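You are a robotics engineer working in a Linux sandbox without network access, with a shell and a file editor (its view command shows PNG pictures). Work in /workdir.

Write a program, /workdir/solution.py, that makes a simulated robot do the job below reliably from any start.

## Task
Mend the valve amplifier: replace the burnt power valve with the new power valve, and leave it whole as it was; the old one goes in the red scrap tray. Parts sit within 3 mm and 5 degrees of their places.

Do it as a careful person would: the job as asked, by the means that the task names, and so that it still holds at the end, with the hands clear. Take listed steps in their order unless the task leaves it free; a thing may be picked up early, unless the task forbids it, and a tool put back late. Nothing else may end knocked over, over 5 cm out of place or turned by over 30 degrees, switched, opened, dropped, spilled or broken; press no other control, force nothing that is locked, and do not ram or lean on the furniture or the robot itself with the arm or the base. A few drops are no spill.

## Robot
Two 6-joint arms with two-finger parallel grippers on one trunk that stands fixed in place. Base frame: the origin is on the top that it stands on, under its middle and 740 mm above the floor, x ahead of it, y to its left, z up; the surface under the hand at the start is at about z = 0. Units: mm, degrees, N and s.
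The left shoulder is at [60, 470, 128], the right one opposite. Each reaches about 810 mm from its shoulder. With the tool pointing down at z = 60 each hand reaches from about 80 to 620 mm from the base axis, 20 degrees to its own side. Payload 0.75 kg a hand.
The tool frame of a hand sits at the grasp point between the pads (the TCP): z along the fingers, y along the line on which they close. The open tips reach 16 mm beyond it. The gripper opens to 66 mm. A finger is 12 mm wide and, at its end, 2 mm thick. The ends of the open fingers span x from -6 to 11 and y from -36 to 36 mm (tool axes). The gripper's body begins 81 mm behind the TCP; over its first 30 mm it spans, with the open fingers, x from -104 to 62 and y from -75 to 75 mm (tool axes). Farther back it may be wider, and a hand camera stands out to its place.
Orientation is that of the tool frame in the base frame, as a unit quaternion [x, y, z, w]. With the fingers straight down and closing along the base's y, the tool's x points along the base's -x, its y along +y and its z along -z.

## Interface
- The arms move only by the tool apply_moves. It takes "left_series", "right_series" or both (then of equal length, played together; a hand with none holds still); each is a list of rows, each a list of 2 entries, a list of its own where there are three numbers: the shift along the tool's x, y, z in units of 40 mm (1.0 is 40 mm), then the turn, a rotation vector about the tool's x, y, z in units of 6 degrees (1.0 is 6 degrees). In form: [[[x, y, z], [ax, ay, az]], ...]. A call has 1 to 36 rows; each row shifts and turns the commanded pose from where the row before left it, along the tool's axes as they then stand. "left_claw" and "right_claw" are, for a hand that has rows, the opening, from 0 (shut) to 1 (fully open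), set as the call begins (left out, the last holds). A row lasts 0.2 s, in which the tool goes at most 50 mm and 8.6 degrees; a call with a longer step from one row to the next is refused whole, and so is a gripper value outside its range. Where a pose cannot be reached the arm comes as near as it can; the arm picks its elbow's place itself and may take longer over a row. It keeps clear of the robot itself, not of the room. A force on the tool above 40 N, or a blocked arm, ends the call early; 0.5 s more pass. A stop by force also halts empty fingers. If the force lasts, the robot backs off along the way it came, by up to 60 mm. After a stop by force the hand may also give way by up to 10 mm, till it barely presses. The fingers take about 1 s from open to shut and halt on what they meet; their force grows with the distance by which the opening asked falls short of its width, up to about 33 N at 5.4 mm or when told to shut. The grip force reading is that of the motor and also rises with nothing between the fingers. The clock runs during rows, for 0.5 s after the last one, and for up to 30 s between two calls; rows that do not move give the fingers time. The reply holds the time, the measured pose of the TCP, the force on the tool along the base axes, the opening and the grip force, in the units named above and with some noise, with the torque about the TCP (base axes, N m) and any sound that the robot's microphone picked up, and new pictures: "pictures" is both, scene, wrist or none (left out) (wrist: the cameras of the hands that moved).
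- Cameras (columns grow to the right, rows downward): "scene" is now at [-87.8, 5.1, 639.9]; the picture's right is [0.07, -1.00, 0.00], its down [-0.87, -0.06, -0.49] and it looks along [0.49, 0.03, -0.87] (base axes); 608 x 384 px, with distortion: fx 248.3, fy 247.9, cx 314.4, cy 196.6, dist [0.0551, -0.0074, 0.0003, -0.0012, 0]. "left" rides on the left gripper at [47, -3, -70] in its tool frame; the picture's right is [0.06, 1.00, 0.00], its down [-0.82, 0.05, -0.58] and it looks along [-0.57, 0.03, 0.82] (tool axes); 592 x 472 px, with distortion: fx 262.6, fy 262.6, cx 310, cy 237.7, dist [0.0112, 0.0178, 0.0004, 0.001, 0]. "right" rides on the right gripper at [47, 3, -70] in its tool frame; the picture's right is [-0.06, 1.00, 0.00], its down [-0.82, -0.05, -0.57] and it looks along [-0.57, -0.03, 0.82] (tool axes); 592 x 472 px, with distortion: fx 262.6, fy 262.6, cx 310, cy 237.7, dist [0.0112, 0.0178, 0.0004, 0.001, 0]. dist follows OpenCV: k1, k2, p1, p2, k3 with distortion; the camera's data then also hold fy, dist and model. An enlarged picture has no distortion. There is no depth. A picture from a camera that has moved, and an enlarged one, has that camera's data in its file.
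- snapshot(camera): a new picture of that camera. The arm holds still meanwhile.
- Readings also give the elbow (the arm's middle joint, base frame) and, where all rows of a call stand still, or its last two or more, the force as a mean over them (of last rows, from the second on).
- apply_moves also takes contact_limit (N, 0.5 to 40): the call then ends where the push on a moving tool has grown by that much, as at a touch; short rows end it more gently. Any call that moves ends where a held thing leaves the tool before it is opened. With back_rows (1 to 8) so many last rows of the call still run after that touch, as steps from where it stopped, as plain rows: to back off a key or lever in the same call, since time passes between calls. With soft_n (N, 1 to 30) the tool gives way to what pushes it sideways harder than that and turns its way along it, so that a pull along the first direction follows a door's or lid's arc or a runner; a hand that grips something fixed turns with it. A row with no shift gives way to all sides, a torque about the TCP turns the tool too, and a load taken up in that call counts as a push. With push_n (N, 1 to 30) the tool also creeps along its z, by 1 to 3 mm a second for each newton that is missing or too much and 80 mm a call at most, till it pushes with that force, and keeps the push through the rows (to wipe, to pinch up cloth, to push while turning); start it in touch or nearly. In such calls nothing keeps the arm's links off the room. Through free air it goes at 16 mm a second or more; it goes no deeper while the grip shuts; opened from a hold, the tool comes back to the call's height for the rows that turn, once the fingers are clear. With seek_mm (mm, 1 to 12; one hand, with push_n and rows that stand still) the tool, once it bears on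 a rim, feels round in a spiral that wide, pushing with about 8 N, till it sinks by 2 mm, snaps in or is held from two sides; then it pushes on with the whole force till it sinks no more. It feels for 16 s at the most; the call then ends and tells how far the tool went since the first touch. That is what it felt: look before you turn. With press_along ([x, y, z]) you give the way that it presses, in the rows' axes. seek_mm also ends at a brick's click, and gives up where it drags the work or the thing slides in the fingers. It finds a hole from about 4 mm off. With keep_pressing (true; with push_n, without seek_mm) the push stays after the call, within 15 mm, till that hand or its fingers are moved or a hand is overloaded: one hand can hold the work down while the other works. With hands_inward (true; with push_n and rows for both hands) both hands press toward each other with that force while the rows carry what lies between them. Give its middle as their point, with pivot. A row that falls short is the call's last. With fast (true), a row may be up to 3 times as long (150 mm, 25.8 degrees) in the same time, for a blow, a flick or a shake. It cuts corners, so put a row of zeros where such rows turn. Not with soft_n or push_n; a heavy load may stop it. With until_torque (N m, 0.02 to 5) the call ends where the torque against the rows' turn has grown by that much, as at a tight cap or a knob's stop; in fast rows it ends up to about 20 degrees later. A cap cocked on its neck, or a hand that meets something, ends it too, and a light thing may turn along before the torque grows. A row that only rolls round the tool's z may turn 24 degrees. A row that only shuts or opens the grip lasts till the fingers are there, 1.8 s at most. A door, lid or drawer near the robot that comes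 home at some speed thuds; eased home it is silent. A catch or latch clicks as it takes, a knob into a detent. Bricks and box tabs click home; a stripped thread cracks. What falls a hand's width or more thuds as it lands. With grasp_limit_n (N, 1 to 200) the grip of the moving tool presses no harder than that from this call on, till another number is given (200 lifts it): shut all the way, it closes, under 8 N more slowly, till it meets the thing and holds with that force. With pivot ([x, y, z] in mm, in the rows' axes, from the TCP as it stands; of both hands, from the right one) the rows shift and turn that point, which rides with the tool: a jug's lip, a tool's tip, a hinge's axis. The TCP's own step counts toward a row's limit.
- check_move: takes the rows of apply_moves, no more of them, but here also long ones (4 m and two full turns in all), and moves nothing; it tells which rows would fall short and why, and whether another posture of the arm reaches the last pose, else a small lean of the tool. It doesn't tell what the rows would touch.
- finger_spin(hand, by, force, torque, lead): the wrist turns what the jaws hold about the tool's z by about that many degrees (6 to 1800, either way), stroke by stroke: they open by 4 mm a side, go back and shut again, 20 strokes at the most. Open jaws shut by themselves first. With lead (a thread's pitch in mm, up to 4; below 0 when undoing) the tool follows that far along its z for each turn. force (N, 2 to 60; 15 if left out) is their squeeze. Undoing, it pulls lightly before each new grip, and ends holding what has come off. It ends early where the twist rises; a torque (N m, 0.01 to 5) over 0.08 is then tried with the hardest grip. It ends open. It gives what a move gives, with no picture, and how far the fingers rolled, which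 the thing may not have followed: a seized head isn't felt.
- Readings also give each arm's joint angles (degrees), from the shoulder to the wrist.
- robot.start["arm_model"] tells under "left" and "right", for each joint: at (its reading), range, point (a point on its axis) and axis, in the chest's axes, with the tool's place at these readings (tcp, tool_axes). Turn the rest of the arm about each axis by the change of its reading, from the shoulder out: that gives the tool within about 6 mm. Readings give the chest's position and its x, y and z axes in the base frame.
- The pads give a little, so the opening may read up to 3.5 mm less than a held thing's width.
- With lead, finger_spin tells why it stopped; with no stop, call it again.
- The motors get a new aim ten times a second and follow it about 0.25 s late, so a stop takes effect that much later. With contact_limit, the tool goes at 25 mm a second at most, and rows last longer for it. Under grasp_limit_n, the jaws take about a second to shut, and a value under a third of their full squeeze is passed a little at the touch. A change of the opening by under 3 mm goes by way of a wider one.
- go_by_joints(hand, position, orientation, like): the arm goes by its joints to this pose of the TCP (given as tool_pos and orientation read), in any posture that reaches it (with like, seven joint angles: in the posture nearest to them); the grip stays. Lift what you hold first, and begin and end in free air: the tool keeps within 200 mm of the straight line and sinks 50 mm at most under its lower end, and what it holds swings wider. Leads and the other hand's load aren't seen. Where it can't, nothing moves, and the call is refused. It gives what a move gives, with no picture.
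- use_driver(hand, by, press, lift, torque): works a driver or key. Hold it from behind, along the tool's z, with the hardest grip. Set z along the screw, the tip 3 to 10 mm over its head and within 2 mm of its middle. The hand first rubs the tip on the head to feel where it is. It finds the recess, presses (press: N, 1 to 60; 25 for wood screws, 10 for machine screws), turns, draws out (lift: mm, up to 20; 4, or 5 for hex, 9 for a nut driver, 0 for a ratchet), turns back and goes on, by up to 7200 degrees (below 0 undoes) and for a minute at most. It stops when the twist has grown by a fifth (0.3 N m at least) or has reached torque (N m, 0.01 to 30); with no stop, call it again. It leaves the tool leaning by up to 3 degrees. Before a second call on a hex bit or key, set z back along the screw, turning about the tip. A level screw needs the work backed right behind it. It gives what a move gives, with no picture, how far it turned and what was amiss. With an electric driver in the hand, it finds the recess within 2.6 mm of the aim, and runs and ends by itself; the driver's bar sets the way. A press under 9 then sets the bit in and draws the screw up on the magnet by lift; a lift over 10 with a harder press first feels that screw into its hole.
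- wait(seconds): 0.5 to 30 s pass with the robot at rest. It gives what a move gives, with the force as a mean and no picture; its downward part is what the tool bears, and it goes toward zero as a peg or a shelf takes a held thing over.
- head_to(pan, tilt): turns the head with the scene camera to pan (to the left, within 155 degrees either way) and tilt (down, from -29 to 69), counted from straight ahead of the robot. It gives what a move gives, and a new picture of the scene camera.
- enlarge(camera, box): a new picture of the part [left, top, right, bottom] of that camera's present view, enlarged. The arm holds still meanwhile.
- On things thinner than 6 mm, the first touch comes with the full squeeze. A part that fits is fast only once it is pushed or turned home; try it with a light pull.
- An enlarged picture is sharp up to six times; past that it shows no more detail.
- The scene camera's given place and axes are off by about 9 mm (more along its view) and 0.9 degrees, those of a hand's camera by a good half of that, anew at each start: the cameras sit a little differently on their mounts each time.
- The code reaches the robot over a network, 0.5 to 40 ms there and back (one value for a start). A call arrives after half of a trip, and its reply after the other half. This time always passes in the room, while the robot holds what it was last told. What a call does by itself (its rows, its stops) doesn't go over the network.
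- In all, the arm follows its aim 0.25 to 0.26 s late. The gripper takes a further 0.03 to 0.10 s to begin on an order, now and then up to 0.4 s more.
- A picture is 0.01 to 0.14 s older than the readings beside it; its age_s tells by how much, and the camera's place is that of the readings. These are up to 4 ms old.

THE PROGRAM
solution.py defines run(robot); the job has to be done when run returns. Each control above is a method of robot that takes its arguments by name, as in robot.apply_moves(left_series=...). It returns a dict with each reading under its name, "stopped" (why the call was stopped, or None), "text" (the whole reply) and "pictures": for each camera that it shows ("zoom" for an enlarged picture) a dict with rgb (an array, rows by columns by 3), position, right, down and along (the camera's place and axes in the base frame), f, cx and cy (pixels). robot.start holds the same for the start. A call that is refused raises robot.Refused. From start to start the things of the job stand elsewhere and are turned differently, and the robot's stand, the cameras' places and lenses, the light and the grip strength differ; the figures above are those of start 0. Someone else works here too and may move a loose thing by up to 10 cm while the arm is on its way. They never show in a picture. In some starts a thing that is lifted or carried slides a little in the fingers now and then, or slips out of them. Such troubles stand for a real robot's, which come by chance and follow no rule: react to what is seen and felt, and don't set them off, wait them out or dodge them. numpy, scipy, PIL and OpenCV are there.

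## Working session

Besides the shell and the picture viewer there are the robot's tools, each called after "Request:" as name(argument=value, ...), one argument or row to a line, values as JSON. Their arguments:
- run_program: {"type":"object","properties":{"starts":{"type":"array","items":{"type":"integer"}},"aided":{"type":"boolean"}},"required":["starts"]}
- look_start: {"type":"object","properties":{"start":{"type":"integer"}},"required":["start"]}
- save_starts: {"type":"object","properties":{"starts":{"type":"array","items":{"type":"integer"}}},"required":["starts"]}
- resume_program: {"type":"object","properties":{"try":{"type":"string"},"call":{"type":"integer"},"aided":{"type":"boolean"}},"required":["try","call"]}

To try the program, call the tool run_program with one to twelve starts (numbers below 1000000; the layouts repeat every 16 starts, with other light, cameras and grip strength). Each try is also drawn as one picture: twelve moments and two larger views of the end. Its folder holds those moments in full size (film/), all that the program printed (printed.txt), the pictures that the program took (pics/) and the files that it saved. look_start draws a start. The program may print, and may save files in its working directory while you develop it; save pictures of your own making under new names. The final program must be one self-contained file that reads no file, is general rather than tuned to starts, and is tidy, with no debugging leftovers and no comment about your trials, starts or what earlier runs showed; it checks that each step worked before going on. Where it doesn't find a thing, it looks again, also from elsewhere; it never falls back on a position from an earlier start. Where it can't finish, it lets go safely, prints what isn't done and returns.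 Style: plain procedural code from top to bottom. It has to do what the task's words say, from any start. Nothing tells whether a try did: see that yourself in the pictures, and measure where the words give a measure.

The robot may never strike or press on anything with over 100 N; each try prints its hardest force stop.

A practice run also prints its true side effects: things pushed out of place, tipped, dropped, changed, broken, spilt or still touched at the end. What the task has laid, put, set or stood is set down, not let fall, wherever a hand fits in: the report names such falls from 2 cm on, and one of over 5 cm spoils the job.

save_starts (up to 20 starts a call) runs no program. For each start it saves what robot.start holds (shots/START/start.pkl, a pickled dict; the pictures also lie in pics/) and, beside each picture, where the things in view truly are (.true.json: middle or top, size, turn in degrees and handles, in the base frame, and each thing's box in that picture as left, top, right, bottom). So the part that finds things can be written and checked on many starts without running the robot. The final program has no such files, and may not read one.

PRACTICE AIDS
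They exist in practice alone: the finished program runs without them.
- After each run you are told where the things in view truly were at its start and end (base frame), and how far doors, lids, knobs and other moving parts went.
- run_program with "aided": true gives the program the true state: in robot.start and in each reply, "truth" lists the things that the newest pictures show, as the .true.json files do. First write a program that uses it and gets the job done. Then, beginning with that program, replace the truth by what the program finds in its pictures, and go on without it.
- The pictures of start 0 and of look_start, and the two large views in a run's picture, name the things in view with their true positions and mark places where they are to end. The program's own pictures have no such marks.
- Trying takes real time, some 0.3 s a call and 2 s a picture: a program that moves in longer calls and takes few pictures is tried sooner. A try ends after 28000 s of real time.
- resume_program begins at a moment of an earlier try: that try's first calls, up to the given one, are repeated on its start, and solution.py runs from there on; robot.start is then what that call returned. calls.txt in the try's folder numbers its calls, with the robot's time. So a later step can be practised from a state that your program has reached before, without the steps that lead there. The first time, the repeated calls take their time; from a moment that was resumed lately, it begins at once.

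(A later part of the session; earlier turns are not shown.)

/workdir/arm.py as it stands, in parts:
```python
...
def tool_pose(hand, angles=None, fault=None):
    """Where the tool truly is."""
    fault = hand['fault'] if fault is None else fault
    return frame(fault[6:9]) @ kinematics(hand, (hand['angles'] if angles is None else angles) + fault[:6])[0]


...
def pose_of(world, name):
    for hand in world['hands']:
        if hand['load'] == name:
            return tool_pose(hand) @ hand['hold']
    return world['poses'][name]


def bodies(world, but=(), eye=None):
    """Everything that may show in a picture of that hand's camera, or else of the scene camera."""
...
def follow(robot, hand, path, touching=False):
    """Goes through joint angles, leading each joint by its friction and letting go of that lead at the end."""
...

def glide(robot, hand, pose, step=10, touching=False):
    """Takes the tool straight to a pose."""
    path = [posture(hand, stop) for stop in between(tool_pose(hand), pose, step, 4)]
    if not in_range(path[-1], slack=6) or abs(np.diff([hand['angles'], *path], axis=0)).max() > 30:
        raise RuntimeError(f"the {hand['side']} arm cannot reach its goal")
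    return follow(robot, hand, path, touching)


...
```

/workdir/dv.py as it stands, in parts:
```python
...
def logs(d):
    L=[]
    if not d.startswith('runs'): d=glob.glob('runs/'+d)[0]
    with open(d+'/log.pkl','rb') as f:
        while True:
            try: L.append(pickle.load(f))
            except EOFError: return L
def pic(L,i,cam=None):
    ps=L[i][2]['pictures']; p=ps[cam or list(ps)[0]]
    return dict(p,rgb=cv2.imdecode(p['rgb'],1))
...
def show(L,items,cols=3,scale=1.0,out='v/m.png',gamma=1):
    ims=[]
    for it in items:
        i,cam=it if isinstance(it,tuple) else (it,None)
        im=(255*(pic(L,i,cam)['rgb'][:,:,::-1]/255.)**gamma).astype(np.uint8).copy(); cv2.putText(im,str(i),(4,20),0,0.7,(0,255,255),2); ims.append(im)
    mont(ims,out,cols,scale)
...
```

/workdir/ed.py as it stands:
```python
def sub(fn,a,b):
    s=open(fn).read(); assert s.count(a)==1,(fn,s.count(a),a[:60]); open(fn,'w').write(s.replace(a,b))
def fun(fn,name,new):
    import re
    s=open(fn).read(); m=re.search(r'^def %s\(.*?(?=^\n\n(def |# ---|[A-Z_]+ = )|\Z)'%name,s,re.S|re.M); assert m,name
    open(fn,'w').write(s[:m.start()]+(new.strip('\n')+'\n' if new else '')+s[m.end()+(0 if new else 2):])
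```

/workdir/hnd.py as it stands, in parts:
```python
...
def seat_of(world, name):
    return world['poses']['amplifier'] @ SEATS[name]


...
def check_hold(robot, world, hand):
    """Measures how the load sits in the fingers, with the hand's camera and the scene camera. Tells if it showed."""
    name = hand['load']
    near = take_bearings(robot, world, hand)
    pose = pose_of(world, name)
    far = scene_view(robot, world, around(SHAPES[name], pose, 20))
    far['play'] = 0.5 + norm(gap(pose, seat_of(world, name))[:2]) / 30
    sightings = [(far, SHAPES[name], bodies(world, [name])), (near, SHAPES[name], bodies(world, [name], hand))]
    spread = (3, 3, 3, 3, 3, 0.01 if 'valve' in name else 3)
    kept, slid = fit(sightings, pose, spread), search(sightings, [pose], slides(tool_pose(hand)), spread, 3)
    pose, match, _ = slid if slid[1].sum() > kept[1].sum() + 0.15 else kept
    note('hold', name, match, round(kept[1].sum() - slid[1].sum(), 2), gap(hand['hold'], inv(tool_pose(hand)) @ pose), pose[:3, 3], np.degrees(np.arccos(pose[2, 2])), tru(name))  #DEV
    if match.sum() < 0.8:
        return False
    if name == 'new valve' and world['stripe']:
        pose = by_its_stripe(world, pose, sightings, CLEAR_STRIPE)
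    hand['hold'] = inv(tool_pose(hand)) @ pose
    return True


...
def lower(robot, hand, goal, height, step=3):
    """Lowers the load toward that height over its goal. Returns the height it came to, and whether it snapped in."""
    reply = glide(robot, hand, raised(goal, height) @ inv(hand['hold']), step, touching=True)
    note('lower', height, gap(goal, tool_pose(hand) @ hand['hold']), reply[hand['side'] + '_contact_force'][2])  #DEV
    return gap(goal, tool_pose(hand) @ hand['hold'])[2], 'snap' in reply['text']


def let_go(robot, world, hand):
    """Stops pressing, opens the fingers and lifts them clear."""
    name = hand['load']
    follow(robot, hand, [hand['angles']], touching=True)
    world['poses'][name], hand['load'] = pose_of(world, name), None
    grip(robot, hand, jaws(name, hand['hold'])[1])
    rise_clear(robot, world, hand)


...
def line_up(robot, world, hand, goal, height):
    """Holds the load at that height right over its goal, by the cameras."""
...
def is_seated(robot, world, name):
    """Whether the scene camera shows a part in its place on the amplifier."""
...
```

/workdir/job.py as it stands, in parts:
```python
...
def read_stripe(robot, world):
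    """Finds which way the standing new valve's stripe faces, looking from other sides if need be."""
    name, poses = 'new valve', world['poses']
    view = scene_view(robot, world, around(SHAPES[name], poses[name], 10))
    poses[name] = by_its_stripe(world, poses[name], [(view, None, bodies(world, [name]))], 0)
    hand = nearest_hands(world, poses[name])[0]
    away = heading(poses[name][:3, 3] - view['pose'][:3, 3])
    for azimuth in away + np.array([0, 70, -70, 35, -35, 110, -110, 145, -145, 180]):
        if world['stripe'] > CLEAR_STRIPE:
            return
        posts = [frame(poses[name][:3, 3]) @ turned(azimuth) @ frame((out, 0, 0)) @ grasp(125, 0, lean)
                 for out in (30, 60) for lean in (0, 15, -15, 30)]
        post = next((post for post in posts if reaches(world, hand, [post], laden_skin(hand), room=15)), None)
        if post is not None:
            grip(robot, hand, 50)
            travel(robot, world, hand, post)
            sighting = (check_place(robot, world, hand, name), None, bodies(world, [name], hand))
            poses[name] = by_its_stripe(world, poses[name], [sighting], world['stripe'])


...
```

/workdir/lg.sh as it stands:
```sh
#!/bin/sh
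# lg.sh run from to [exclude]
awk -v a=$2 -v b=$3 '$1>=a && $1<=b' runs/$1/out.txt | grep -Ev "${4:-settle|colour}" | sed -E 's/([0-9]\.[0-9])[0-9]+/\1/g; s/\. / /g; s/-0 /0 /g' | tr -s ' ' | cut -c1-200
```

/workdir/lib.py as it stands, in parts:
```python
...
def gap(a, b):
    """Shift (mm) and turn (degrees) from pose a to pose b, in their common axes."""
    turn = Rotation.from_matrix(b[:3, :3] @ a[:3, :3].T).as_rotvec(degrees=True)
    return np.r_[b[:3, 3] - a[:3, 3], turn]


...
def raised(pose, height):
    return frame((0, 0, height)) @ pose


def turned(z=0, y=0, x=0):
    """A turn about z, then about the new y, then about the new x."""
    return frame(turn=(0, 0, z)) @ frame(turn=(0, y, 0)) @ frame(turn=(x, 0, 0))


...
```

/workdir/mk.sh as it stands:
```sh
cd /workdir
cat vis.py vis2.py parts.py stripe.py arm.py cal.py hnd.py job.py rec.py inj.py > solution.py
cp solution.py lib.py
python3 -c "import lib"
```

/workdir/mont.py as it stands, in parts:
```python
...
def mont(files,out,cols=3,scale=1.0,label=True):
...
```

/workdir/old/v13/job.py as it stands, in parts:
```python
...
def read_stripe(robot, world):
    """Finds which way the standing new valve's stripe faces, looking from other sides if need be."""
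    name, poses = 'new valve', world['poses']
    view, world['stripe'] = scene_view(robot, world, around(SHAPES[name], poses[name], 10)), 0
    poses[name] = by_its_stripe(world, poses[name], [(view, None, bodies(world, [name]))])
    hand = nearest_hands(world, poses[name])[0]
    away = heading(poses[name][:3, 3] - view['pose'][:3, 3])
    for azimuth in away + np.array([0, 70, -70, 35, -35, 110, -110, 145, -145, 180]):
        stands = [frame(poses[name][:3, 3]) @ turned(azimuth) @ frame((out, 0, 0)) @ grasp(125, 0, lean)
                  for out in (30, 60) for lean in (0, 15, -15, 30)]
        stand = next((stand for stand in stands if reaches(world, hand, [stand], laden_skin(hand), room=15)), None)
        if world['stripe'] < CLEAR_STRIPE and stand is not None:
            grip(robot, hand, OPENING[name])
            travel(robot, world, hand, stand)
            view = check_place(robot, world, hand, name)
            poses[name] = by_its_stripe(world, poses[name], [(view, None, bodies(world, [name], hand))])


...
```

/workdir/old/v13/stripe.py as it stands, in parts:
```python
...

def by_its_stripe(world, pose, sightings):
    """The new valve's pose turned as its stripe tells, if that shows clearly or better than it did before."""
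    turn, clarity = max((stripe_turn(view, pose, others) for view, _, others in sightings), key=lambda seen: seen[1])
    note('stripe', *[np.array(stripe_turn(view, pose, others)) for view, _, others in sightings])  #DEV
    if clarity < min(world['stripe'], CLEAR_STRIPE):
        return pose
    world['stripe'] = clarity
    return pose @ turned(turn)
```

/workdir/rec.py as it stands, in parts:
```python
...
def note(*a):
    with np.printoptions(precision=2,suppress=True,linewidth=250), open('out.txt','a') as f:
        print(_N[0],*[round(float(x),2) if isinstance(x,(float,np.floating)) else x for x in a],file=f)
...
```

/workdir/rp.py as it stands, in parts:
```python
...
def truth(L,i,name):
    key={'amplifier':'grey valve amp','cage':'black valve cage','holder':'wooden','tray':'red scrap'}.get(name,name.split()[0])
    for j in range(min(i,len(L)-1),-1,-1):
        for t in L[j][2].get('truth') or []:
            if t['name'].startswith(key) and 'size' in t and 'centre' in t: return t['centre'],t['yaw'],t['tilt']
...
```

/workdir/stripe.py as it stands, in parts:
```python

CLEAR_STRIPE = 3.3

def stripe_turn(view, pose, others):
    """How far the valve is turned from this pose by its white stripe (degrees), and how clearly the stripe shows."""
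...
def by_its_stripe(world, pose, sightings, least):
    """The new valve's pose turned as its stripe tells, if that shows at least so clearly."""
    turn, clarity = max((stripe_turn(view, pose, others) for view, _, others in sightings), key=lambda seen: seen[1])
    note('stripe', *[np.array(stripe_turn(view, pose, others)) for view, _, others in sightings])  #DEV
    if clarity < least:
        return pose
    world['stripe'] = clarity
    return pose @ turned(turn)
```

Request:
run_program(
  starts=[0,1,3,4,5,6,26,30],
  aided=true,
)

```text
start 0: the program ran to its end; ended at 236 s after 92 calls; force stops 0; side effects: none; picture: runs/015_start0/film.png
truly, at the start (base frame, mm): grey valve amplifier middle [237.0, 24.0, 67.0], turned -70.0 degrees; red driver valve middle [174.0, 65.0, 90.0], turned -70.0 degrees; new power valve middle [211.0, -300.0, 46.0], turned 166.0 degrees; brown rectifier valve middle [216.0, -47.0, 94.0], turned -70.0 degrees; black valve cage middle [195.0, 9.0, 118.0], turned -70.0 degrees; burnt power valve middle [195.0, 9.0, 98.0], turned -70.0 degrees; red scrap tray top [210.0, 296.0, 4.0], turned -90.0 degrees; wooden valve holder middle [178.0, -212.0, 12.0], turned -97.0 degrees; red scrap tray middle [210.0, 296.0, 15.0], turned -90.0 degrees
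truly, at the end (base frame, mm): grey valve amplifier middle [237.0, 24.0, 67.0], turned -70.0 degrees; red driver valve middle [174.0, 65.0, 90.0], turned -70.0 degrees; new power valve middle [211.0, -300.0, 46.0], turned 166.0 degrees; brown rectifier valve middle [216.0, -47.0, 94.0], turned -70.0 degrees; black valve cage middle [242.0, 25.0, 147.0], turned -70.0 degrees; burnt power valve middle [195.0, 9.0, 98.0], turned -70.0 degrees; red scrap tray top [210.0, 296.0, 4.0], turned -90.0 degrees; red t-shirt middle [512.0, -373.0, 44.0], its own corners (two of the hem, then the upper outer ends) [[418.0, -380.0, 3.0], [522.0, -354.0, 2.0], [431.0, -501.0, 12.0], [443.0, -313.0, 1.0]], the middle of its top edge [622.0, -405.0, 5.0], 12% lying open; red scrap tray middle [210.0, 296.0, 15.0], turned -90.0 degrees; blue polishing cloth middle [472.0, 488.0, 1.0], its own corners [[344.0, 619.0, 2.0], [340.0, 370.0, 1.0], [592.0, 362.0, 1.0], [596.0, 612.0, 1.0]], 100% lying open; wooden valve holder middle [178.0, -212.0, 12.0], turned -97.0 degrees
Trouble while trying to take the cage off: the cage slipped out of the fingers
Trouble while trying to take the cage off: no hand can reach the cage
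Trouble while trying to take the cage off: no hand can reach the cage
Trouble while trying to take the cage off: no hand can reach the cage
Trouble while trying to take the cage off: no hand can reach the cage
Not done: take the cage off, put the cage back

start 1: the program ran to its end; ended at 289 s after 111 calls; force stops 0; side effects: none; picture: runs/015_start1/film.png
truly, at the start (base frame, mm): grey valve amplifier middle [237.0, -30.0, 67.0], turned -71.0 degrees; red driver valve middle [175.0, 12.0, 90.0], turned -71.0 degrees; new power valve middle [49.0, -248.0, 46.0], turned -151.0 degrees; brown rectifier valve middle [214.0, -102.0, 94.0], turned -71.0 degrees; black valve cage middle [194.0, -45.0, 118.0], turned -71.0 degrees; burnt power valve middle [194.0, -45.0, 98.0], turned -71.0 degrees; red scrap tray top [129.0, 244.0, 4.0], turned -100.0 degrees; wooden valve holder middle [169.0, -290.0, 12.0], turned -62.0 degrees; red scrap tray middle [129.0, 244.0, 15.0], turned -100.0 degrees; red t-shirt middle [512.0, -423.0, 44.0], its own corners (two of the hem, then the upper outer ends) [[418.0, -430.0, 3.0], [522.0, -404.0, 2.0], [431.0, -551.0, 12.0], [443.0, -363.0, 1.0]], the middle of its top edge [622.0, -455.0, 5.0], 12% lying open
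truly, at the end (base frame, mm): grey valve amplifier middle [237.0, -30.0, 67.0], turned -71.0 degrees; red driver valve middle [175.0, 12.0, 90.0], turned -71.0 degrees; new power valve middle [49.0, -248.0, 46.0], turned -151.0 degrees; brown rectifier valve middle [214.0, -102.0, 94.0], turned -71.0 degrees; black valve cage middle [194.0, -45.0, 118.0], turned -71.0 degrees; burnt power valve middle [194.0, -45.0, 98.0], turned -71.0 degrees; red scrap tray top [129.0, 244.0, 4.0], turned -100.0 degrees; red t-shirt middle [512.0, -423.0, 44.0], its own corners (two of the hem, then the upper outer ends) [[418.0, -430.0, 3.0], [522.0, -404.0, 2.0], [431.0, -551.0, 12.0], [443.0, -363.0, 1.0]], the middle of its top edge [622.0, -455.0, 5.0], 12% lying open; blue polishing cloth middle [472.0, 438.0, 1.0], its own corners [[344.0, 569.0, 2.0], [339.0, 320.0, 1.0], [592.0, 312.0, 1.0], [596.0, 562.0, 1.0]], 100% lying open; wooden valve holder middle [169.0, -290.0, 12.0], turned -62.0 degrees; red scrap tray middle [129.0, 244.0, 15.0], turned -100.0 degrees
Trouble while trying to put the cage back: the cage slipped out of the fingers

start 3: the program ran to its end; ended at 287 s after 133 calls; force stops 0; side effects: va burnt was dropped, not set down; picture: runs/015_start3/film.png
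truly, at the start (base frame, mm): grey valve amplifier middle [207.0, -16.0, 67.0], turned -81.0 degrees; red driver valve middle [153.0, 37.0, 90.0], turned -81.0 degrees; new power valve middle [257.0, -341.0, 46.0], turned -107.0 degrees; brown rectifier valve middle [171.0, -82.0, 94.0], turned -81.0 degrees; black valve cage middle [162.0, -23.0, 118.0], turned -81.0 degrees; burnt power valve middle [162.0, -23.0, 98.0], turned -81.0 degrees; red scrap tray top [166.0, 254.0, 4.0], turned -111.0 degrees; wooden valve holder middle [153.0, -258.0, 12.0], turned -90.0 degrees; red scrap tray middle [166.0, 254.0, 15.0], turned -111.0 degrees; red t-shirt middle [512.0, -423.0, 44.0], its own corners (two of the hem, then the upper outer ends) [[418.0, -430.0, 3.0], [522.0, -404.0, 2.0], [431.0, -551.0, 12.0], [443.0, -363.0, 1.0]], the middle of its top edge [622.0, -455.0, 5.0], 12% lying open; blue polishing cloth middle [472.0, 438.0, 1.0], its own corners [[344.0, 569.0, 2.0], [339.0, 320.0, 1.0], [592.0, 312.0, 1.0], [596.0, 562.0, 1.0]], 100% lying open
truly, at the end (base frame, mm): grey valve amplifier middle [207.0, -16.0, 67.0], turned -81.0 degrees; red driver valve middle [153.0, 37.0, 90.0], turned -81.0 degrees; new power valve middle [257.0, -341.0, 46.0], turned -107.0 degrees; brown rectifier valve middle [171.0, -82.0, 94.0], turned -81.0 degrees; black valve cage middle [389.0, 218.0, 56.0], turned -21.0 degrees; burnt power valve middle [231.0, 8.0, 77.0], turned -57.0 degrees; red scrap tray top [166.0, 254.0, 4.0], turned -111.0 degrees; red t-shirt middle [512.0, -423.0, 44.0], its own corners (two of the hem, then the upper outer ends) [[418.0, -430.0, 3.0], [522.0, -404.0, 2.0], [431.0, -551.0, 12.0], [443.0, -363.0, 1.0]], the middle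 of its top edge [622.0, -455.0, 5.0], 12% lying open; blue polishing cloth middle [472.0, 438.0, 1.0], its own corners [[344.0, 569.0, 2.0], [339.0, 320.0, 1.0], [592.0, 312.0, 1.0], [596.0, 562.0, 1.0]], 100% lying open; red scrap tray middle [166.0, 254.0, 15.0], turned -111.0 degrees; wooden valve holder middle [153.0, -258.0, 12.0], turned -90.0 degrees
Trouble while trying to put the burnt valve in the tray: the burnt valve slipped out of the fingers
Trouble while trying to put the burnt valve in the tray: no hand can reach the burnt valve
Trouble while trying to put the burnt valve in the tray: no hand can reach the burnt valve
Trouble while trying to put the burnt valve in the tray: no hand can reach the burnt valve
Trouble while trying to put the burnt valve in the tray: no hand can reach the burnt valve
Not done: put the burnt valve in the tray

start 4: the program ran to its end; ended at 587 s after 320 calls; force stops 0; side effects: none; picture: runs/015_start4/film.png
truly, at the start (base frame, mm): grey valve amplifier middle [208.0, -29.0, 67.0], turned -79.0 degrees; red driver valve middle [152.0, 21.0, 90.0], turned -79.0 degrees; new power valve middle [15.0, -295.0, 46.0], turned -86.0 degrees; brown rectifier valve middle [175.0, -97.0, 94.0], turned -79.0 degrees; black valve cage middle [164.0, -38.0, 118.0], turned -79.0 degrees; burnt power valve middle [164.0, -38.0, 98.0], turned -79.0 degrees; red scrap tray top [161.0, 247.0, 4.0], turned -60.0 degrees; wooden valve holder middle [185.0, -280.0, 12.0], turned -75.0 degrees; red scrap tray middle [161.0, 247.0, 15.0], turned -60.0 degrees; red t-shirt middle [512.0, -423.0, 44.0], its own corners (two of the hem, then the upper outer ends) [[418.0, -430.0, 3.0], [522.0, -404.0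, 2.0], [431.0, -551.0, 12.0], [443.0, -363.0, 1.0]], the middle of its top edge [622.0, -455.0, 5.0], 12% lying open
truly, at the end (base frame, mm): grey valve amplifier middle [208.0, -29.0, 67.0], turned -79.0 degrees; red driver valve middle [152.0, 21.0, 90.0], turned -79.0 degrees; new power valve middle [79.0, -105.0, 46.0], turned -13.0 degrees; brown rectifier valve middle [175.0, -97.0, 94.0], turned -79.0 degrees; black valve cage middle [399.0, 185.0, 56.0], turned -49.0 degrees; burnt power valve middle [168.0, 257.0, 19.0], turned 61.0 degrees; red scrap tray top [161.0, 247.0, 4.0], turned -60.0 degrees; red t-shirt middle [512.0, -423.0, 44.0], its own corners (two of the hem, then the upper outer ends) [[418.0, -430.0, 3.0], [522.0, -404.0, 2.0], [431.0, -551.0, 12.0], [443.0, -363.0, 1.0]], the middle of its top edge [622.0, -455.0, 5.0], 12% lying open; blue polishing cloth middle [472.0, 438.0, 1.0], its own corners [[344.0, 569.0, 2.0], [339.0, 320.0, 1.0], [592.0, 312.0, 1.0], [596.0, 562.0, 1.0]], 100% lying open; wooden valve holder middle [185.0, -280.0, 12.0], turned -75.0 degrees; red scrap tray middle [161.0, 247.0, 15.0], turned -60.0 degrees
Trouble while trying to plug in the new valve: the new valve slipped out of the fingers
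Trouble while trying to plug in the new valve: the new valve is no longer where it was
Trouble while trying to plug in the new valve: the new valve is no longer where it was
Trouble while trying to plug in the new valve: the new valve is no longer where it was
Trouble while trying to plug in the new valve: the new valve is no longer where it was
Not done: plug in the new valve, put the cage back

start 5: the program ran to its end; ended at 442 s after 191 calls; force stops 0; side effects: none; picture: runs/015_start5/film.png
truly, at the start (base frame, mm): grey valve amplifier middle [166.0, -5.0, 67.0], turned -91.0 degrees; red driver valve middle [122.0, 55.0, 90.0], turned -91.0 degrees; new power valve middle [201.0, -281.0, 46.0], turned -38.0 degrees; brown rectifier valve middle [120.0, -65.0, 94.0], turned -91.0 degrees; black valve cage middle [121.0, -5.0, 118.0], turned -91.0 degrees; burnt power valve middle [121.0, -5.0, 98.0], turned -91.0 degrees; red scrap tray top [83.0, 259.0, 4.0], turned -102.0 degrees; wooden valve holder middle [108.0, -268.0, 12.0], turned -118.0 degrees; red scrap tray middle [83.0, 259.0, 15.0], turned -102.0 degrees; red t-shirt middle [512.0, -423.0, 44.0], its own corners (two of the hem, then the upper outer ends) [[418.0, -430.0, 3.0], [522.0, -404.0, 2.0], [431.0, -551.0, 12.0], [443.0, -363.0, 1.0]], the middle of its top edge [622.0, -455.0, 5.0], 12% lying open; blue polishing cloth middle [472.0, 438.0, 1.0], its own corners [[344.0, 569.0, 2.0], [339.0, 320.0, 1.0], [592.0, 312.0, 1.0], [596.0, 562.0, 1.0]], 100% lying open
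truly, at the end (base frame, mm): grey valve amplifier middle [166.0, -5.0, 67.0], turned -91.0 degrees; red driver valve middle [122.0, 55.0, 90.0], turned -91.0 degrees; new power valve middle [121.0, -5.0, 98.0], turned -91.0 degrees; brown rectifier valve middle [120.0, -65.0, 94.0], turned -91.0 degrees; black valve cage middle [121.0, -5.0, 118.0], turned -91.0 degrees; burnt power valve middle [78.0, 263.0, 20.0], turned -53.0 degrees; red scrap tray top [83.0, 259.0, 4.0], turned -102.0 degrees; red t-shirt middle [512.0, -423.0, 44.0], its own corners (two of the hem, then the upper outer ends) [[418.0, -430.0, 3.0], [522.0, -404.0, 2.0], [431.0, -551.0, 12.0], [443.0, -363.0, 1.0]], the middle of its top edge [622.0, -455.0, 5.0], 12% lying open; blue polishing cloth middle [472.0, 438.0, 1.0], its own corners [[344.0, 569.0, 2.0], [339.0, 320.0, 1.0], [592.0, 312.0, 1.0], [596.0, 562.0, 1.0]], 100% lying open; wooden valve holder middle [108.0, -268.0, 12.0], turned -118.0 degrees; red scrap tray middle [83.0, 259.0, 15.0], turned -102.0 degrees
Trouble while trying to plug in the new valve: the new valve slipped out of the fingers

start 6: the program ran to its end; ended at 344 s after 143 calls; force stops 0; side effects: none; picture: runs/015_start6/film.png
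truly, at the start (base frame, mm): grey valve amplifier middle [206.0, -16.0, 67.0], turned -96.0 degrees; red driver valve middle [168.0, 49.0, 90.0], turned -96.0 degrees; new power valve middle [35.0, -203.0, 46.0], turned 125.0 degrees; brown rectifier valve middle [155.0, -71.0, 94.0], turned -96.0 degrees; black valve cage middle [161.0, -11.0, 118.0], turned -96.0 degrees; burnt power valve middle [161.0, -11.0, 98.0], turned -96.0 degrees; red scrap tray top [121.0, 245.0, 4.0], turned -96.0 degrees; red scrap tray middle [121.0, 245.0, 15.0], turned -96.0 degrees; wooden valve holder middle [127.0, -269.0, 12.0], turned -76.0 degrees; red t-shirt middle [512.0, -423.0, 44.0], its own corners (two of the hem, then the upper outer ends) [[418.0, -430.0, 3.0], [522.0, -404.0, 2.0], [431.0, -551.0, 12.0], [443.0, -363.0, 1.0]], the middle of its top edge [622.0, -455.0, 5.0], 12% lying open; blue polishing cloth middle [472.0, 438.0, 1.0], its own corners [[344.0, 569.0, 2.0], [339.0, 320.0, 1.0], [592.0, 312.0, 1.0], [596.0, 562.0, 1.0]], 100% lying open
truly, at the end (base frame, mm): grey valve amplifier middle [206.0, -16.0, 67.0], turned -96.0 degrees; red driver valve middle [168.0, 49.0, 90.0], turned -96.0 degrees; new power valve middle [35.0, -203.0, 46.0], turned 125.0 degrees; brown rectifier valve middle [155.0, -71.0, 94.0], turned -96.0 degrees; black valve cage middle [161.0, -11.0, 118.0], turned -96.0 degrees; burnt power valve middle [161.0, -11.0, 98.0], turned -96.0 degrees; red scrap tray top [121.0, 245.0, 4.0], turned -96.0 degrees; red t-shirt middle [512.0, -423.0, 44.0], its own corners (two of the hem, then the upper outer ends) [[418.0, -430.0, 3.0], [522.0, -404.0, 2.0], [431.0, -551.0, 12.0], [443.0, -363.0, 1.0]], the middle of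 its top edge [622.0, -455.0, 5.0], 12% lying open; blue polishing cloth middle [472.0, 438.0, 1.0], its own corners [[344.0, 569.0, 2.0], [339.0, 320.0, 1.0], [592.0, 312.0, 1.0], [596.0, 562.0, 1.0]], 100% lying open; wooden valve holder middle [127.0, -269.0, 12.0], turned -76.0 degrees; red scrap tray middle [121.0, 245.0, 15.0], turned -96.0 degrees
Trouble while trying to put the cage back: the cage slipped out of the fingers

start 26: the program ran to its end; ended at 376 s after 163 calls; force stops 0; side effects: none; picture: runs/015_start26/film.png
truly, at the start (base frame, mm): grey valve amplifier middle [255.0, -69.0, 67.0], turned -167.0 degrees; red driver valve middle [303.0, -12.0, 90.0], turned -167.0 degrees; new power valve middle [194.0, -315.0, 46.0], turned -157.0 degrees; brown rectifier valve middle [186.0, -39.0, 94.0], turned -167.0 degrees; black valve cage middle [245.0, -26.0, 118.0], turned -167.0 degrees; burnt power valve middle [245.0, -26.0, 98.0], turned -167.0 degrees; red scrap tray top [127.0, 244.0, 4.0], turned -101.0 degrees; red t-shirt middle [512.0, -423.0, 44.0], its own corners (two of the hem, then the upper outer ends) [[418.0, -430.0, 3.0], [522.0, -404.0, 2.0], [431.0, -551.0, 12.0], [443.0, -363.0, 1.0]], the middle of its top edge [622.0, -455.0, 5.0], 12% lying open; wooden valve holder middle [116.0, -278.0, 12.0], turned -84.0 degrees; red scrap tray middle [127.0, 244.0, 15.0], turned -101.0 degrees; blue polishing cloth middle [472.0, 438.0, 1.0], its own corners [[344.0, 569.0, 2.0], [339.0, 320.0, 1.0], [592.0, 312.0, 1.0], [596.0, 562.0, 1.0]], 100% lying open
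truly, at the end (base frame, mm): grey valve amplifier middle [255.0, -69.0, 67.0], turned -167.0 degrees; red driver valve middle [303.0, -12.0, 90.0], turned -167.0 degrees; new power valve middle [245.0, -26.0, 98.0], turned -175.0 degrees; brown rectifier valve middle [186.0, -39.0, 94.0], turned -167.0 degrees; black valve cage middle [245.0, -26.0, 118.0], turned -167.0 degrees; burnt power valve middle [121.0, 244.0, 19.0], turned 160.0 degrees; red scrap tray top [127.0, 244.0, 4.0], turned -101.0 degrees; red t-shirt middle [512.0, -423.0, 44.0], its own corners (two of the hem, then the upper outer ends) [[418.0, -430.0, 3.0], [522.0, -404.0, 2.0], [431.0, -551.0, 12.0], [443.0, -363.0, 1.0]], the middle of its top edge [622.0, -455.0, 5.0], 12% lying open; blue polishing cloth middle [472.0, 438.0, 1.0], its own corners [[344.0, 569.0, 2.0], [339.0, 320.0, 1.0], [592.0, 312.0, 1.0], [596.0, 562.0, 1.0]], 100% lying open; wooden valve holder middle [116.0, -278.0, 12.0], turned -84.0 degrees; red scrap tray middle [127.0, 244.0, 15.0], turned -101.0 degrees

start 30: the program ran to its end; ended at 467 s after 211 calls; force stops 0; side effects: none; picture: runs/015_start30/film.png
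truly, at the start (base frame, mm): grey valve amplifier middle [225.0, -24.0, 67.0], turned -124.0 degrees; red driver valve middle [221.0, 51.0, 90.0], turned -124.0 degrees; new power valve middle [33.0, -255.0, 15.0], turned -95.0 degrees; brown rectifier valve middle [154.0, -48.0, 94.0], turned -124.0 degrees; black valve cage middle [187.0, 2.0, 118.0], turned -124.0 degrees; burnt power valve middle [187.0, 2.0, 98.0], turned -124.0 degrees; red scrap tray top [201.0, 259.0, 4.0], turned -89.0 degrees; red scrap tray middle [201.0, 259.0, 15.0], turned -89.0 degrees; wooden valve holder middle [145.0, -260.0, 12.0], turned -85.0 degrees
truly, at the end (base frame, mm): grey valve amplifier middle [225.0, -24.0, 67.0], turned -124.0 degrees; red driver valve middle [221.0, 51.0, 90.0], turned -124.0 degrees; new power valve middle [187.0, 2.0, 98.0], turned -125.0 degrees; brown rectifier valve middle [154.0, -48.0, 94.0], turned -124.0 degrees; black valve cage middle [187.0, 2.0, 118.0], turned -125.0 degrees; burnt power valve middle [198.0, 257.0, 20.0], turned -27.0 degrees; red scrap tray top [201.0, 258.0, 4.0], turned -89.0 degrees; red t-shirt middle [512.0, -423.0, 44.0], its own corners (two of the hem, then the upper outer ends) [[418.0, -430.0, 3.0], [522.0, -404.0, 2.0], [431.0, -551.0, 12.0], [443.0, -363.0, 1.0]], the middle of its top edge [622.0, -455.0, 5.0], 12% lying open; blue polishing cloth middle [472.0, 438.0, 1.0], its own corners [[344.0, 569.0, 2.0], [339.0, 320.0, 1.0], [592.0, 312.0, 1.0], [596.0, 562.0, 1.0]], 100% lying open; red scrap tray middle [201.0, 258.0, 15.0], turned -89.0 degrees; wooden valve holder middle [145.0, -260.0, 12.0], turned -85.0 degrees
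```

```bash
cd /workdir && cat > t17.py <<'E'
from rp import *
for d in sorted(glob.glob('runs/01[2-5]*')):
    L=logs(d); a=truth(L,9999,'amplifier'); n=truth(L,9999,'new valve'); c=truth(L,9999,'cage')
    if n and n[0][2]==98: print(d[5:].replace('start',''),(n[1]-a[1]+180)%360-180,end='; ')
E
python3 t17.py; echo; A=$(grep "plug in" runs/015_start26/out.txt | cut -d' ' -f1); B=$(grep "cage back" runs/015_start26/out.txt | cut -d' ' -f1); sh lg.sh 015_start26 $A $B 'colour|spot|travel'
```

```text
012_0 0.0; 012_1 -1.0; 012_10 1.0; 012_11 -1.0; 012_12 0.0; 012_13 -1.0; 012_15 0.0; 012_4 0.0; 012_5 0.0; 012_6 -1.0; 012_9 0.0; 013_16 0.0; 013_17 -1.0; 013_18 -1.0; 013_19 0.0; 013_20 0.0; 013_23 0.0; 013_24 0.0; 013_25 0.0; 014_19 0.0; 014_21 0.0; 014_22 -1.0; 014_24 0.0; 014_33 0.0; 015_26 -8.0; 015_30 -1.0; 015_5 0.0; 
102 close burnt valve [0.8] [132.7 296.7 20.7] ('T', [121, 244, 19], 160, 92)
102 ===== plug in the new valve 82.7
104 close new valve [0.9] [ 206.6 -308.1 0.0] ('T', [194, -315, 46], -157, 0)
105 stripe [-155.2 5.5]
105 choose right 12 [0]
108 fix [0.] [ 0 0 0 5.0 1.0 -0.7] [20 5.]
108 check new valve [0.8] [-1.2 0.7 -0.1 0 0.0 0 ] ('T', [194, -315, 46], -157, 0)
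112 settle 3 [ 0.0 0.4 -0.0 0.0 0.0 0.2]
113 fix [0.] [0 0 0 5.0 1.0 -0.7] [20 5.]
113 check new valve [0.8] [ 0.0 0.0 -0.0 0.0 0.0 0 ] ('T', [194, -315, 46], -157, 0)
118 settle 4 [-0.8 -0.5 -2.0 -0.5 0.3 0.0]
119 width 27.3 ('T', [194, -315, 46], -157, 0)
123 fix [0.9] [-0.6 1.6 -0.9 -0.4 -0.1 0.1 ] [0.3 0.2]
124 hold new valve [0.9 0.6] -0.0 [ 0.2 -0.3 4.6 -0.2 -0.5 0 ] [251.7 -14.8 101.3] 0.5 ('T', [244, -24, 147], -175, 0)
124 stripe [-6.6 2.0] [-9.8 3.0]
125 settle 0 [ 0.4 -0.0 -1.2 0.2 0.0 -0.1]
126 fix [0.9] [-0.6 0.8 -0.6 -0.3 -0.1 0.1] [0.2 0.2]
127 hold new valve [0.7 0.8] -0.0 [-0.2 -0.2 0.7 0.7 0.4 0.0] [253.4 -16.3 68.8 ] 0.8 ('T', [246, -25, 115], -175, 1)
127 stripe [-7.6 1.8] [-8.9 2.9]
128 lower 0 [ 0.0 -0.1 0.8 -0.0 -0.0 -0.1] 0.6
129 ! apply_moves None ['heard: snap']
129 lower -6 [ 0.4 0.1 -0.4 0.2 -0.1 -0.1] 9.3
134 seated new valve [0.8] [-0.0 -0.2 -0.9 0.0 0.7 0 ] ('T', [245, -26, 98], -175, 0)
134 ===== put the cage back 86.9
```

```bash
cd /workdir && for d in runs/01[2-5]_*; do echo -n "${d#runs/}:" | sed 's/_start/_/'; grep -E "stripe \[" $d/out.txt | tail -1 | sed -E 's/^[0-9]+ stripe//; s/(\.[0-9])[0-9]/\1/g' | tr -s ' ' | tr '\n' ' '; done; cat > t12.py <<'E'
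from rp import *
L=logs('015_start26')
show(L,[126,127],2,1.25)
for i in range(113,128): print(i,L[i][0],truth(L,i,'new valve')[1],end='; ')
E
python3 t12.py
```

```text
012_0: [0.5 5.4] [-1.6 3.5] 012_1: [0.5 5.5] [-1.4 4.0] 012_10: [0.3 3.0] [-0.0 3.8] 012_11: [-0.2 5.8] [-1.1 4.3] 012_12: [0.4 5.8] [-1.0 4.7] 012_13: [0.1 5.8] [-0.2 3.7] 012_15: [-0.3 5.6] [0.0 4.1] 012_3:012_4: [0.2 5.1] [-0.9 3.2] 012_5: [0.1 5.8] [-0.8 4.3] 012_6: [-0.4 5.6] [-2.1 2.0] 012_9: [-0.3 5.7] [-0.8 4.7] 013_16: [0.0 5.3] [-2.3 2.3] 013_17: [0.6 5.3] [-1.0 4.3] 013_18: [-0.5 2.1] [-2.9 2.1] 013_19: [-0.1 5.4] [-1.2 3.5 ] 013_20: [0.2 5.3 ] [-0.9 3.9] 013_21:013_22:013_23: [-0.0 5.6] [-0.7 3. ] 013_24: [-0.1 5.3] [-1.3 2.8] 013_25: [-0.2 5.8] [-1.6 3.6] 013_26:013_30: [-43.2 1.8] [0.3 1. ] 014_19: [0.0 5.4] [-1.1 3.4] 014_21: [-0.2 4.2] [-1.2 3.1] 014_22: [-0.0 5.8 ] [-1.1 4.2] 014_24: [-0.2 5.3] [-1.6 3.4] 014_26:014_30:014_32: [166.4 4.9] 014_33: [0.0 5.4] [-1.1 4.2] 015_0:015_1:015_26: [-7.6 1.8] [-8.9 2.9] 015_3:015_30: [0.1 5.6] [-0.9 4.3] 015_4: [-80.3 2.5] 015_5: [-0.0 5.6 ] [-0.3 4.2] 015_6:113 apply_moves -157.0; 114 apply_moves -157.0; 115 apply_moves -157.0; 116 apply_moves -157.0; 117 apply_moves -157.0; 118 apply_moves -157.0; 119 apply_moves -157.0; 120 apply_moves -157.0; 121 apply_moves -157.0; 122 apply_moves -175.0; 123 apply_moves -175.0; 124 enlarge -175.0; 125 apply_moves -175.0; 126 apply_moves -175.0; 127 enlarge -175.0; 
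```

View /workdir/v/m.png

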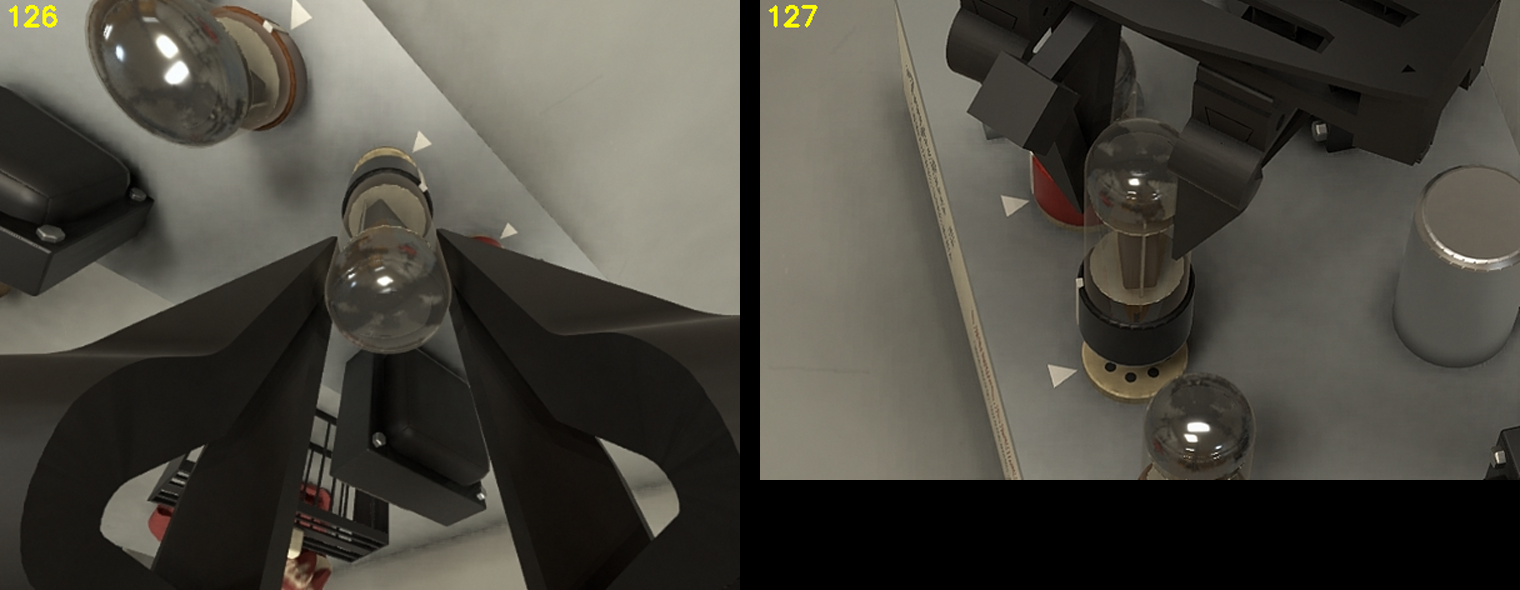

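```bash
cd /workdir && python3 - <<'E'
from ed import *
sub('stripe.py',"CLEAR_STRIPE = 3.3","FAINT_STRIPE, CLEAR_STRIPE = 1.3, 3.3")
fun('stripe.py','by_its_stripe','''
def by_its_stripe(world, pose, sightings):
    """The new valve's pose turned as its stripe tells. After a clear sight, a faint one only corrects it a little."""
    turn, clarity = max((stripe_turn(view, pose, others) for view, _, others in sightings), key=lambda seen: seen[1])
    note('stripe', *[np.array(stripe_turn(view, pose, others)) for view, _, others in sightings])  #DEV
    if clarity < min(world['stripe'], FAINT_STRIPE if abs(turn) < 20 else CLEAR_STRIPE):
        return pose
    world['stripe'] = max(world['stripe'], clarity)
    return pose @ turned(turn)
''')
sub('hnd.py',"sightings, CLEAR_STRIPE)","sightings)")
sub('job.py',"bodies(world, [name]))], 0)","bodies(world, [name]))])")
sub('job.py',"[sighting], world['stripe'])","[sighting])")
fun('hnd.py','plug_in','''
def push_home(robot, hand, seat, depth):
    """Pushes the load into its seat, harder each time unless it bears on the rim. Tells if it snapped home."""
    for push in (0, 6, 12, 17):
        height, home = lower(robot, hand, seat, -push)
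        if home or height > depth - 5:
            break
    ease_off(robot, hand)
    return home


def plug_in(robot, world, hand, depth):
    """Plugs the load into its seat of that depth, anew if it jams or sits askew; then lets go and looks at it."""
    name = hand['load']
    seat = seat_of(world, name)
    for _ in range(5):
        line_up(robot, world, hand, seat, depth + 5)
        if push_home(robot, hand, seat, depth):
            check_hold(robot, world, hand)
            if abs(gap(seat, pose_of(world, name))[5]) < 3:
                let_go(robot, world, hand)
                if not is_seated(robot, world, name):
                    raise RuntimeError(f'the {name} does not sit in its place')
                return
        glide(robot, hand, raised(tool_pose(hand), depth + 11 - gap(seat, pose_of(world, name))[2]), 4)
    raise RuntimeError(f'the {name} does not go into its seat')
''')
sub('hnd.py','''    """Stops pressing, opens the fingers and lifts them clear."""
    name = hand['load']
    follow(robot, hand, [hand['angles']], touching=True)
''','''    """Opens the fingers, with no push left on the load, and lifts them clear."""
    name = hand['load']
    ease_off(robot, hand)
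''')
sub('arm.py',"def glide(",'''def ease_off(robot, hand):
    """Stops pressing: the command comes back to where the arm is."""
    follow(robot, hand, [hand['angles']], touching=True)


def glide(''')
E
sh mk.sh
for r in 0 3 4; do A=$(grep "slipped" runs/015_start$r/out.txt | cut -d' ' -f1); sh lg.sh 015_start$r $((A+1)) $((A+45)) 'colour|spot|settle|fix|tray|amp again| \[\(' | head -11 | cut -c1-130; echo; done; sh lg.sh 015_start6 75 143 'colour|spot|settle|fix|tray|amp again| \[\(|travel|lower|check' | head -12 | cut -c1-150; cat > t12.py <<'E'
from rp import *
import re
ims=[]
for r,key in ((0,'close cage'),(3,'close burnt'),(4,'check new')):
    L=logs(f'015_start{r}'); i=[int(l.split()[0]) for l in open(f'runs/015_start{r}/out.txt') if key in l][-1]
    ims.append(pic(L,i)['rgb'][:,:,::-1])
mont(ims,'v/m.png',3,0.8)
E
python3 t12.py
```

```text
53 travel left [330 400 290.] [ 18 -13 93 -3 101 14.] [2 0 0] [0.4 2.6 3.8]
56 seated cage [0.1] [-0.0 -0.0 13.8 1.3 0.4 -1.0] ('T', [242, 25, 147], -70, 59)
58 close cage [0.4] [220.2 16.6 89.4] ('T', [242, 25, 147], -70, 59)
60 close cage [0.9] [194.6 20.3 120.3] ('T', [242, 25, 147], -70, 59)
60 TROUBLE no hand can reach the cage
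66 seated cage [0.1] [ 0.1 -0.3 3.5 1.1 -0.3 0.2] ('T', [242, 25, 147], -70, 59)
68 close cage [0.3] [206.0 73.0 72.8] ('T', [242, 25, 147], -70, 59)
70 close cage [0.9] [194.6 20.3 120.3] ('T', [242, 25, 147], -70, 59)
70 TROUBLE no hand can reach the cage
76 seated cage [0.1] [ 0.1 -0.3 3.7 1.2 -0.4 0.1] ('T', [242, 25, 147], -70, 59)
78 close cage [0.4] [229.0 -29.9 86.9] ('T', [242, 25, 147], -70, 59)

82 travel left [330 400 290.] [ 17 -15 95 -2 99 16.] [0 0 0] [-2.4 3.1 2.1]
87 seated burnt valve [0.2] [-0.1 -0.0 -2.2 -0.1 0.3 0 ] ('T', [231, 8, 77], -57, 92)
91 close burnt valve [0.4] [147.8 40.5 61.9] ('T', [231, 8, 77], -57, 92)
92 close burnt valve [0.8] [269.7 34.5 78.6] ('T', [231, 8, 77], -57, 92)
92 TROUBLE no hand can reach the burnt valve
100 seated burnt valve [0.2] [-0.1 -0.0 -2.2 -0.1 0.2 0 ] ('T', [231, 8, 77], -57, 92)
104 close burnt valve [0.4] [147.8 40.5 61.9] ('T', [231, 8, 77], -57, 92)
105 close burnt valve [0.8] [269.7 34.5 78.6] ('T', [231, 8, 77], -57, 92)
105 TROUBLE no hand can reach the burnt valve
113 seated burnt valve [0.2] [-0.3 -0.0 -1.3 -0.1 0.0 0 ] ('T', [231, 8, 77], -57, 92)
117 close burnt valve [0.4] [147.8 40.5 61.9] ('T', [231, 8, 77], -57, 92)

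122 travel right [ 330 -400 290.] [ 13 -12 92 0 101 11.] [2 0 0] [ 2.7 -0.1 3.1]
127 close new valve [0.5] [139.9 26.5 62 ] ('T', [79, -105, 46], -13, 180)
129 close new valve [0.5] [157.5 -87.8 61.9] ('T', [79, -105, 46], -13, 180)
131 close new valve [0.3] [ 70.7 -101.2 0 ] ('T', [79, -105, 46], -13, 180)
133 close new valve [0.3] [ 70.5 -101.2 0 ] ('T', [79, -105, 46], -13, 180)
136 close new valve [0.5] [197.6 238.9 20.3] ('T', [79, -105, 46], -13, 180)
139 close new valve [0.5] [139.9 26.5 62 ] ('T', [79, -105, 46], -13, 180)
141 close new valve [0.5] [157.6 -87.8 61.9] ('T', [79, -105, 46], -13, 180)
144 close new valve [0.4] [ 69.2 -100.8 0 ] ('T', [79, -105, 46], -13, 180)
146 close new valve [0.4] [ 69.6 -100.9 -0.0] ('T', [79, -105, 46], -13, 180)
151 close new valve [0.3] [ 71.4 -101.0 0 ] ('T', [79, -105, 46], -13, 180)

79 width 12.2 ('T', [414, -216, 56], -127, 0)
81 INJECTED DROP
82 ! apply_moves left the tool []
82 TROUBLE the cage slipped out of the fingers
91 close cage [0.9] [158.0 -39.5 118.7] ('T', [208, -28, 147], -96, 58)
91 choose right 12 [0]
103 width 43.7 ('T', [208, -28, 147], -97, 58)
108 hold cage [0.9 0.8] -0.0 [-3.5 -0.7 3.3 0.2 -2.7 0 ] [ 411.0 -242.9 38.8] 2.3 ('T', [414, -217, 94], -127, 3)
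116 close cage [0.9] [ 409.2 -237.0 -0.2] ('T', [414, -213, 56], -126, 0)
116 choose right 12 [0]
124 width 11.6 ('T', [414, -213, 56], -126, 0)
129 hold cage [0.9 0.9] -0.0 [-0.2 -0.2 -0.3 0.0 -0.0 0.0] [155.9 -33.4 168.9] 0.1 ('T', [159, -13, 225], -96, 0)
```

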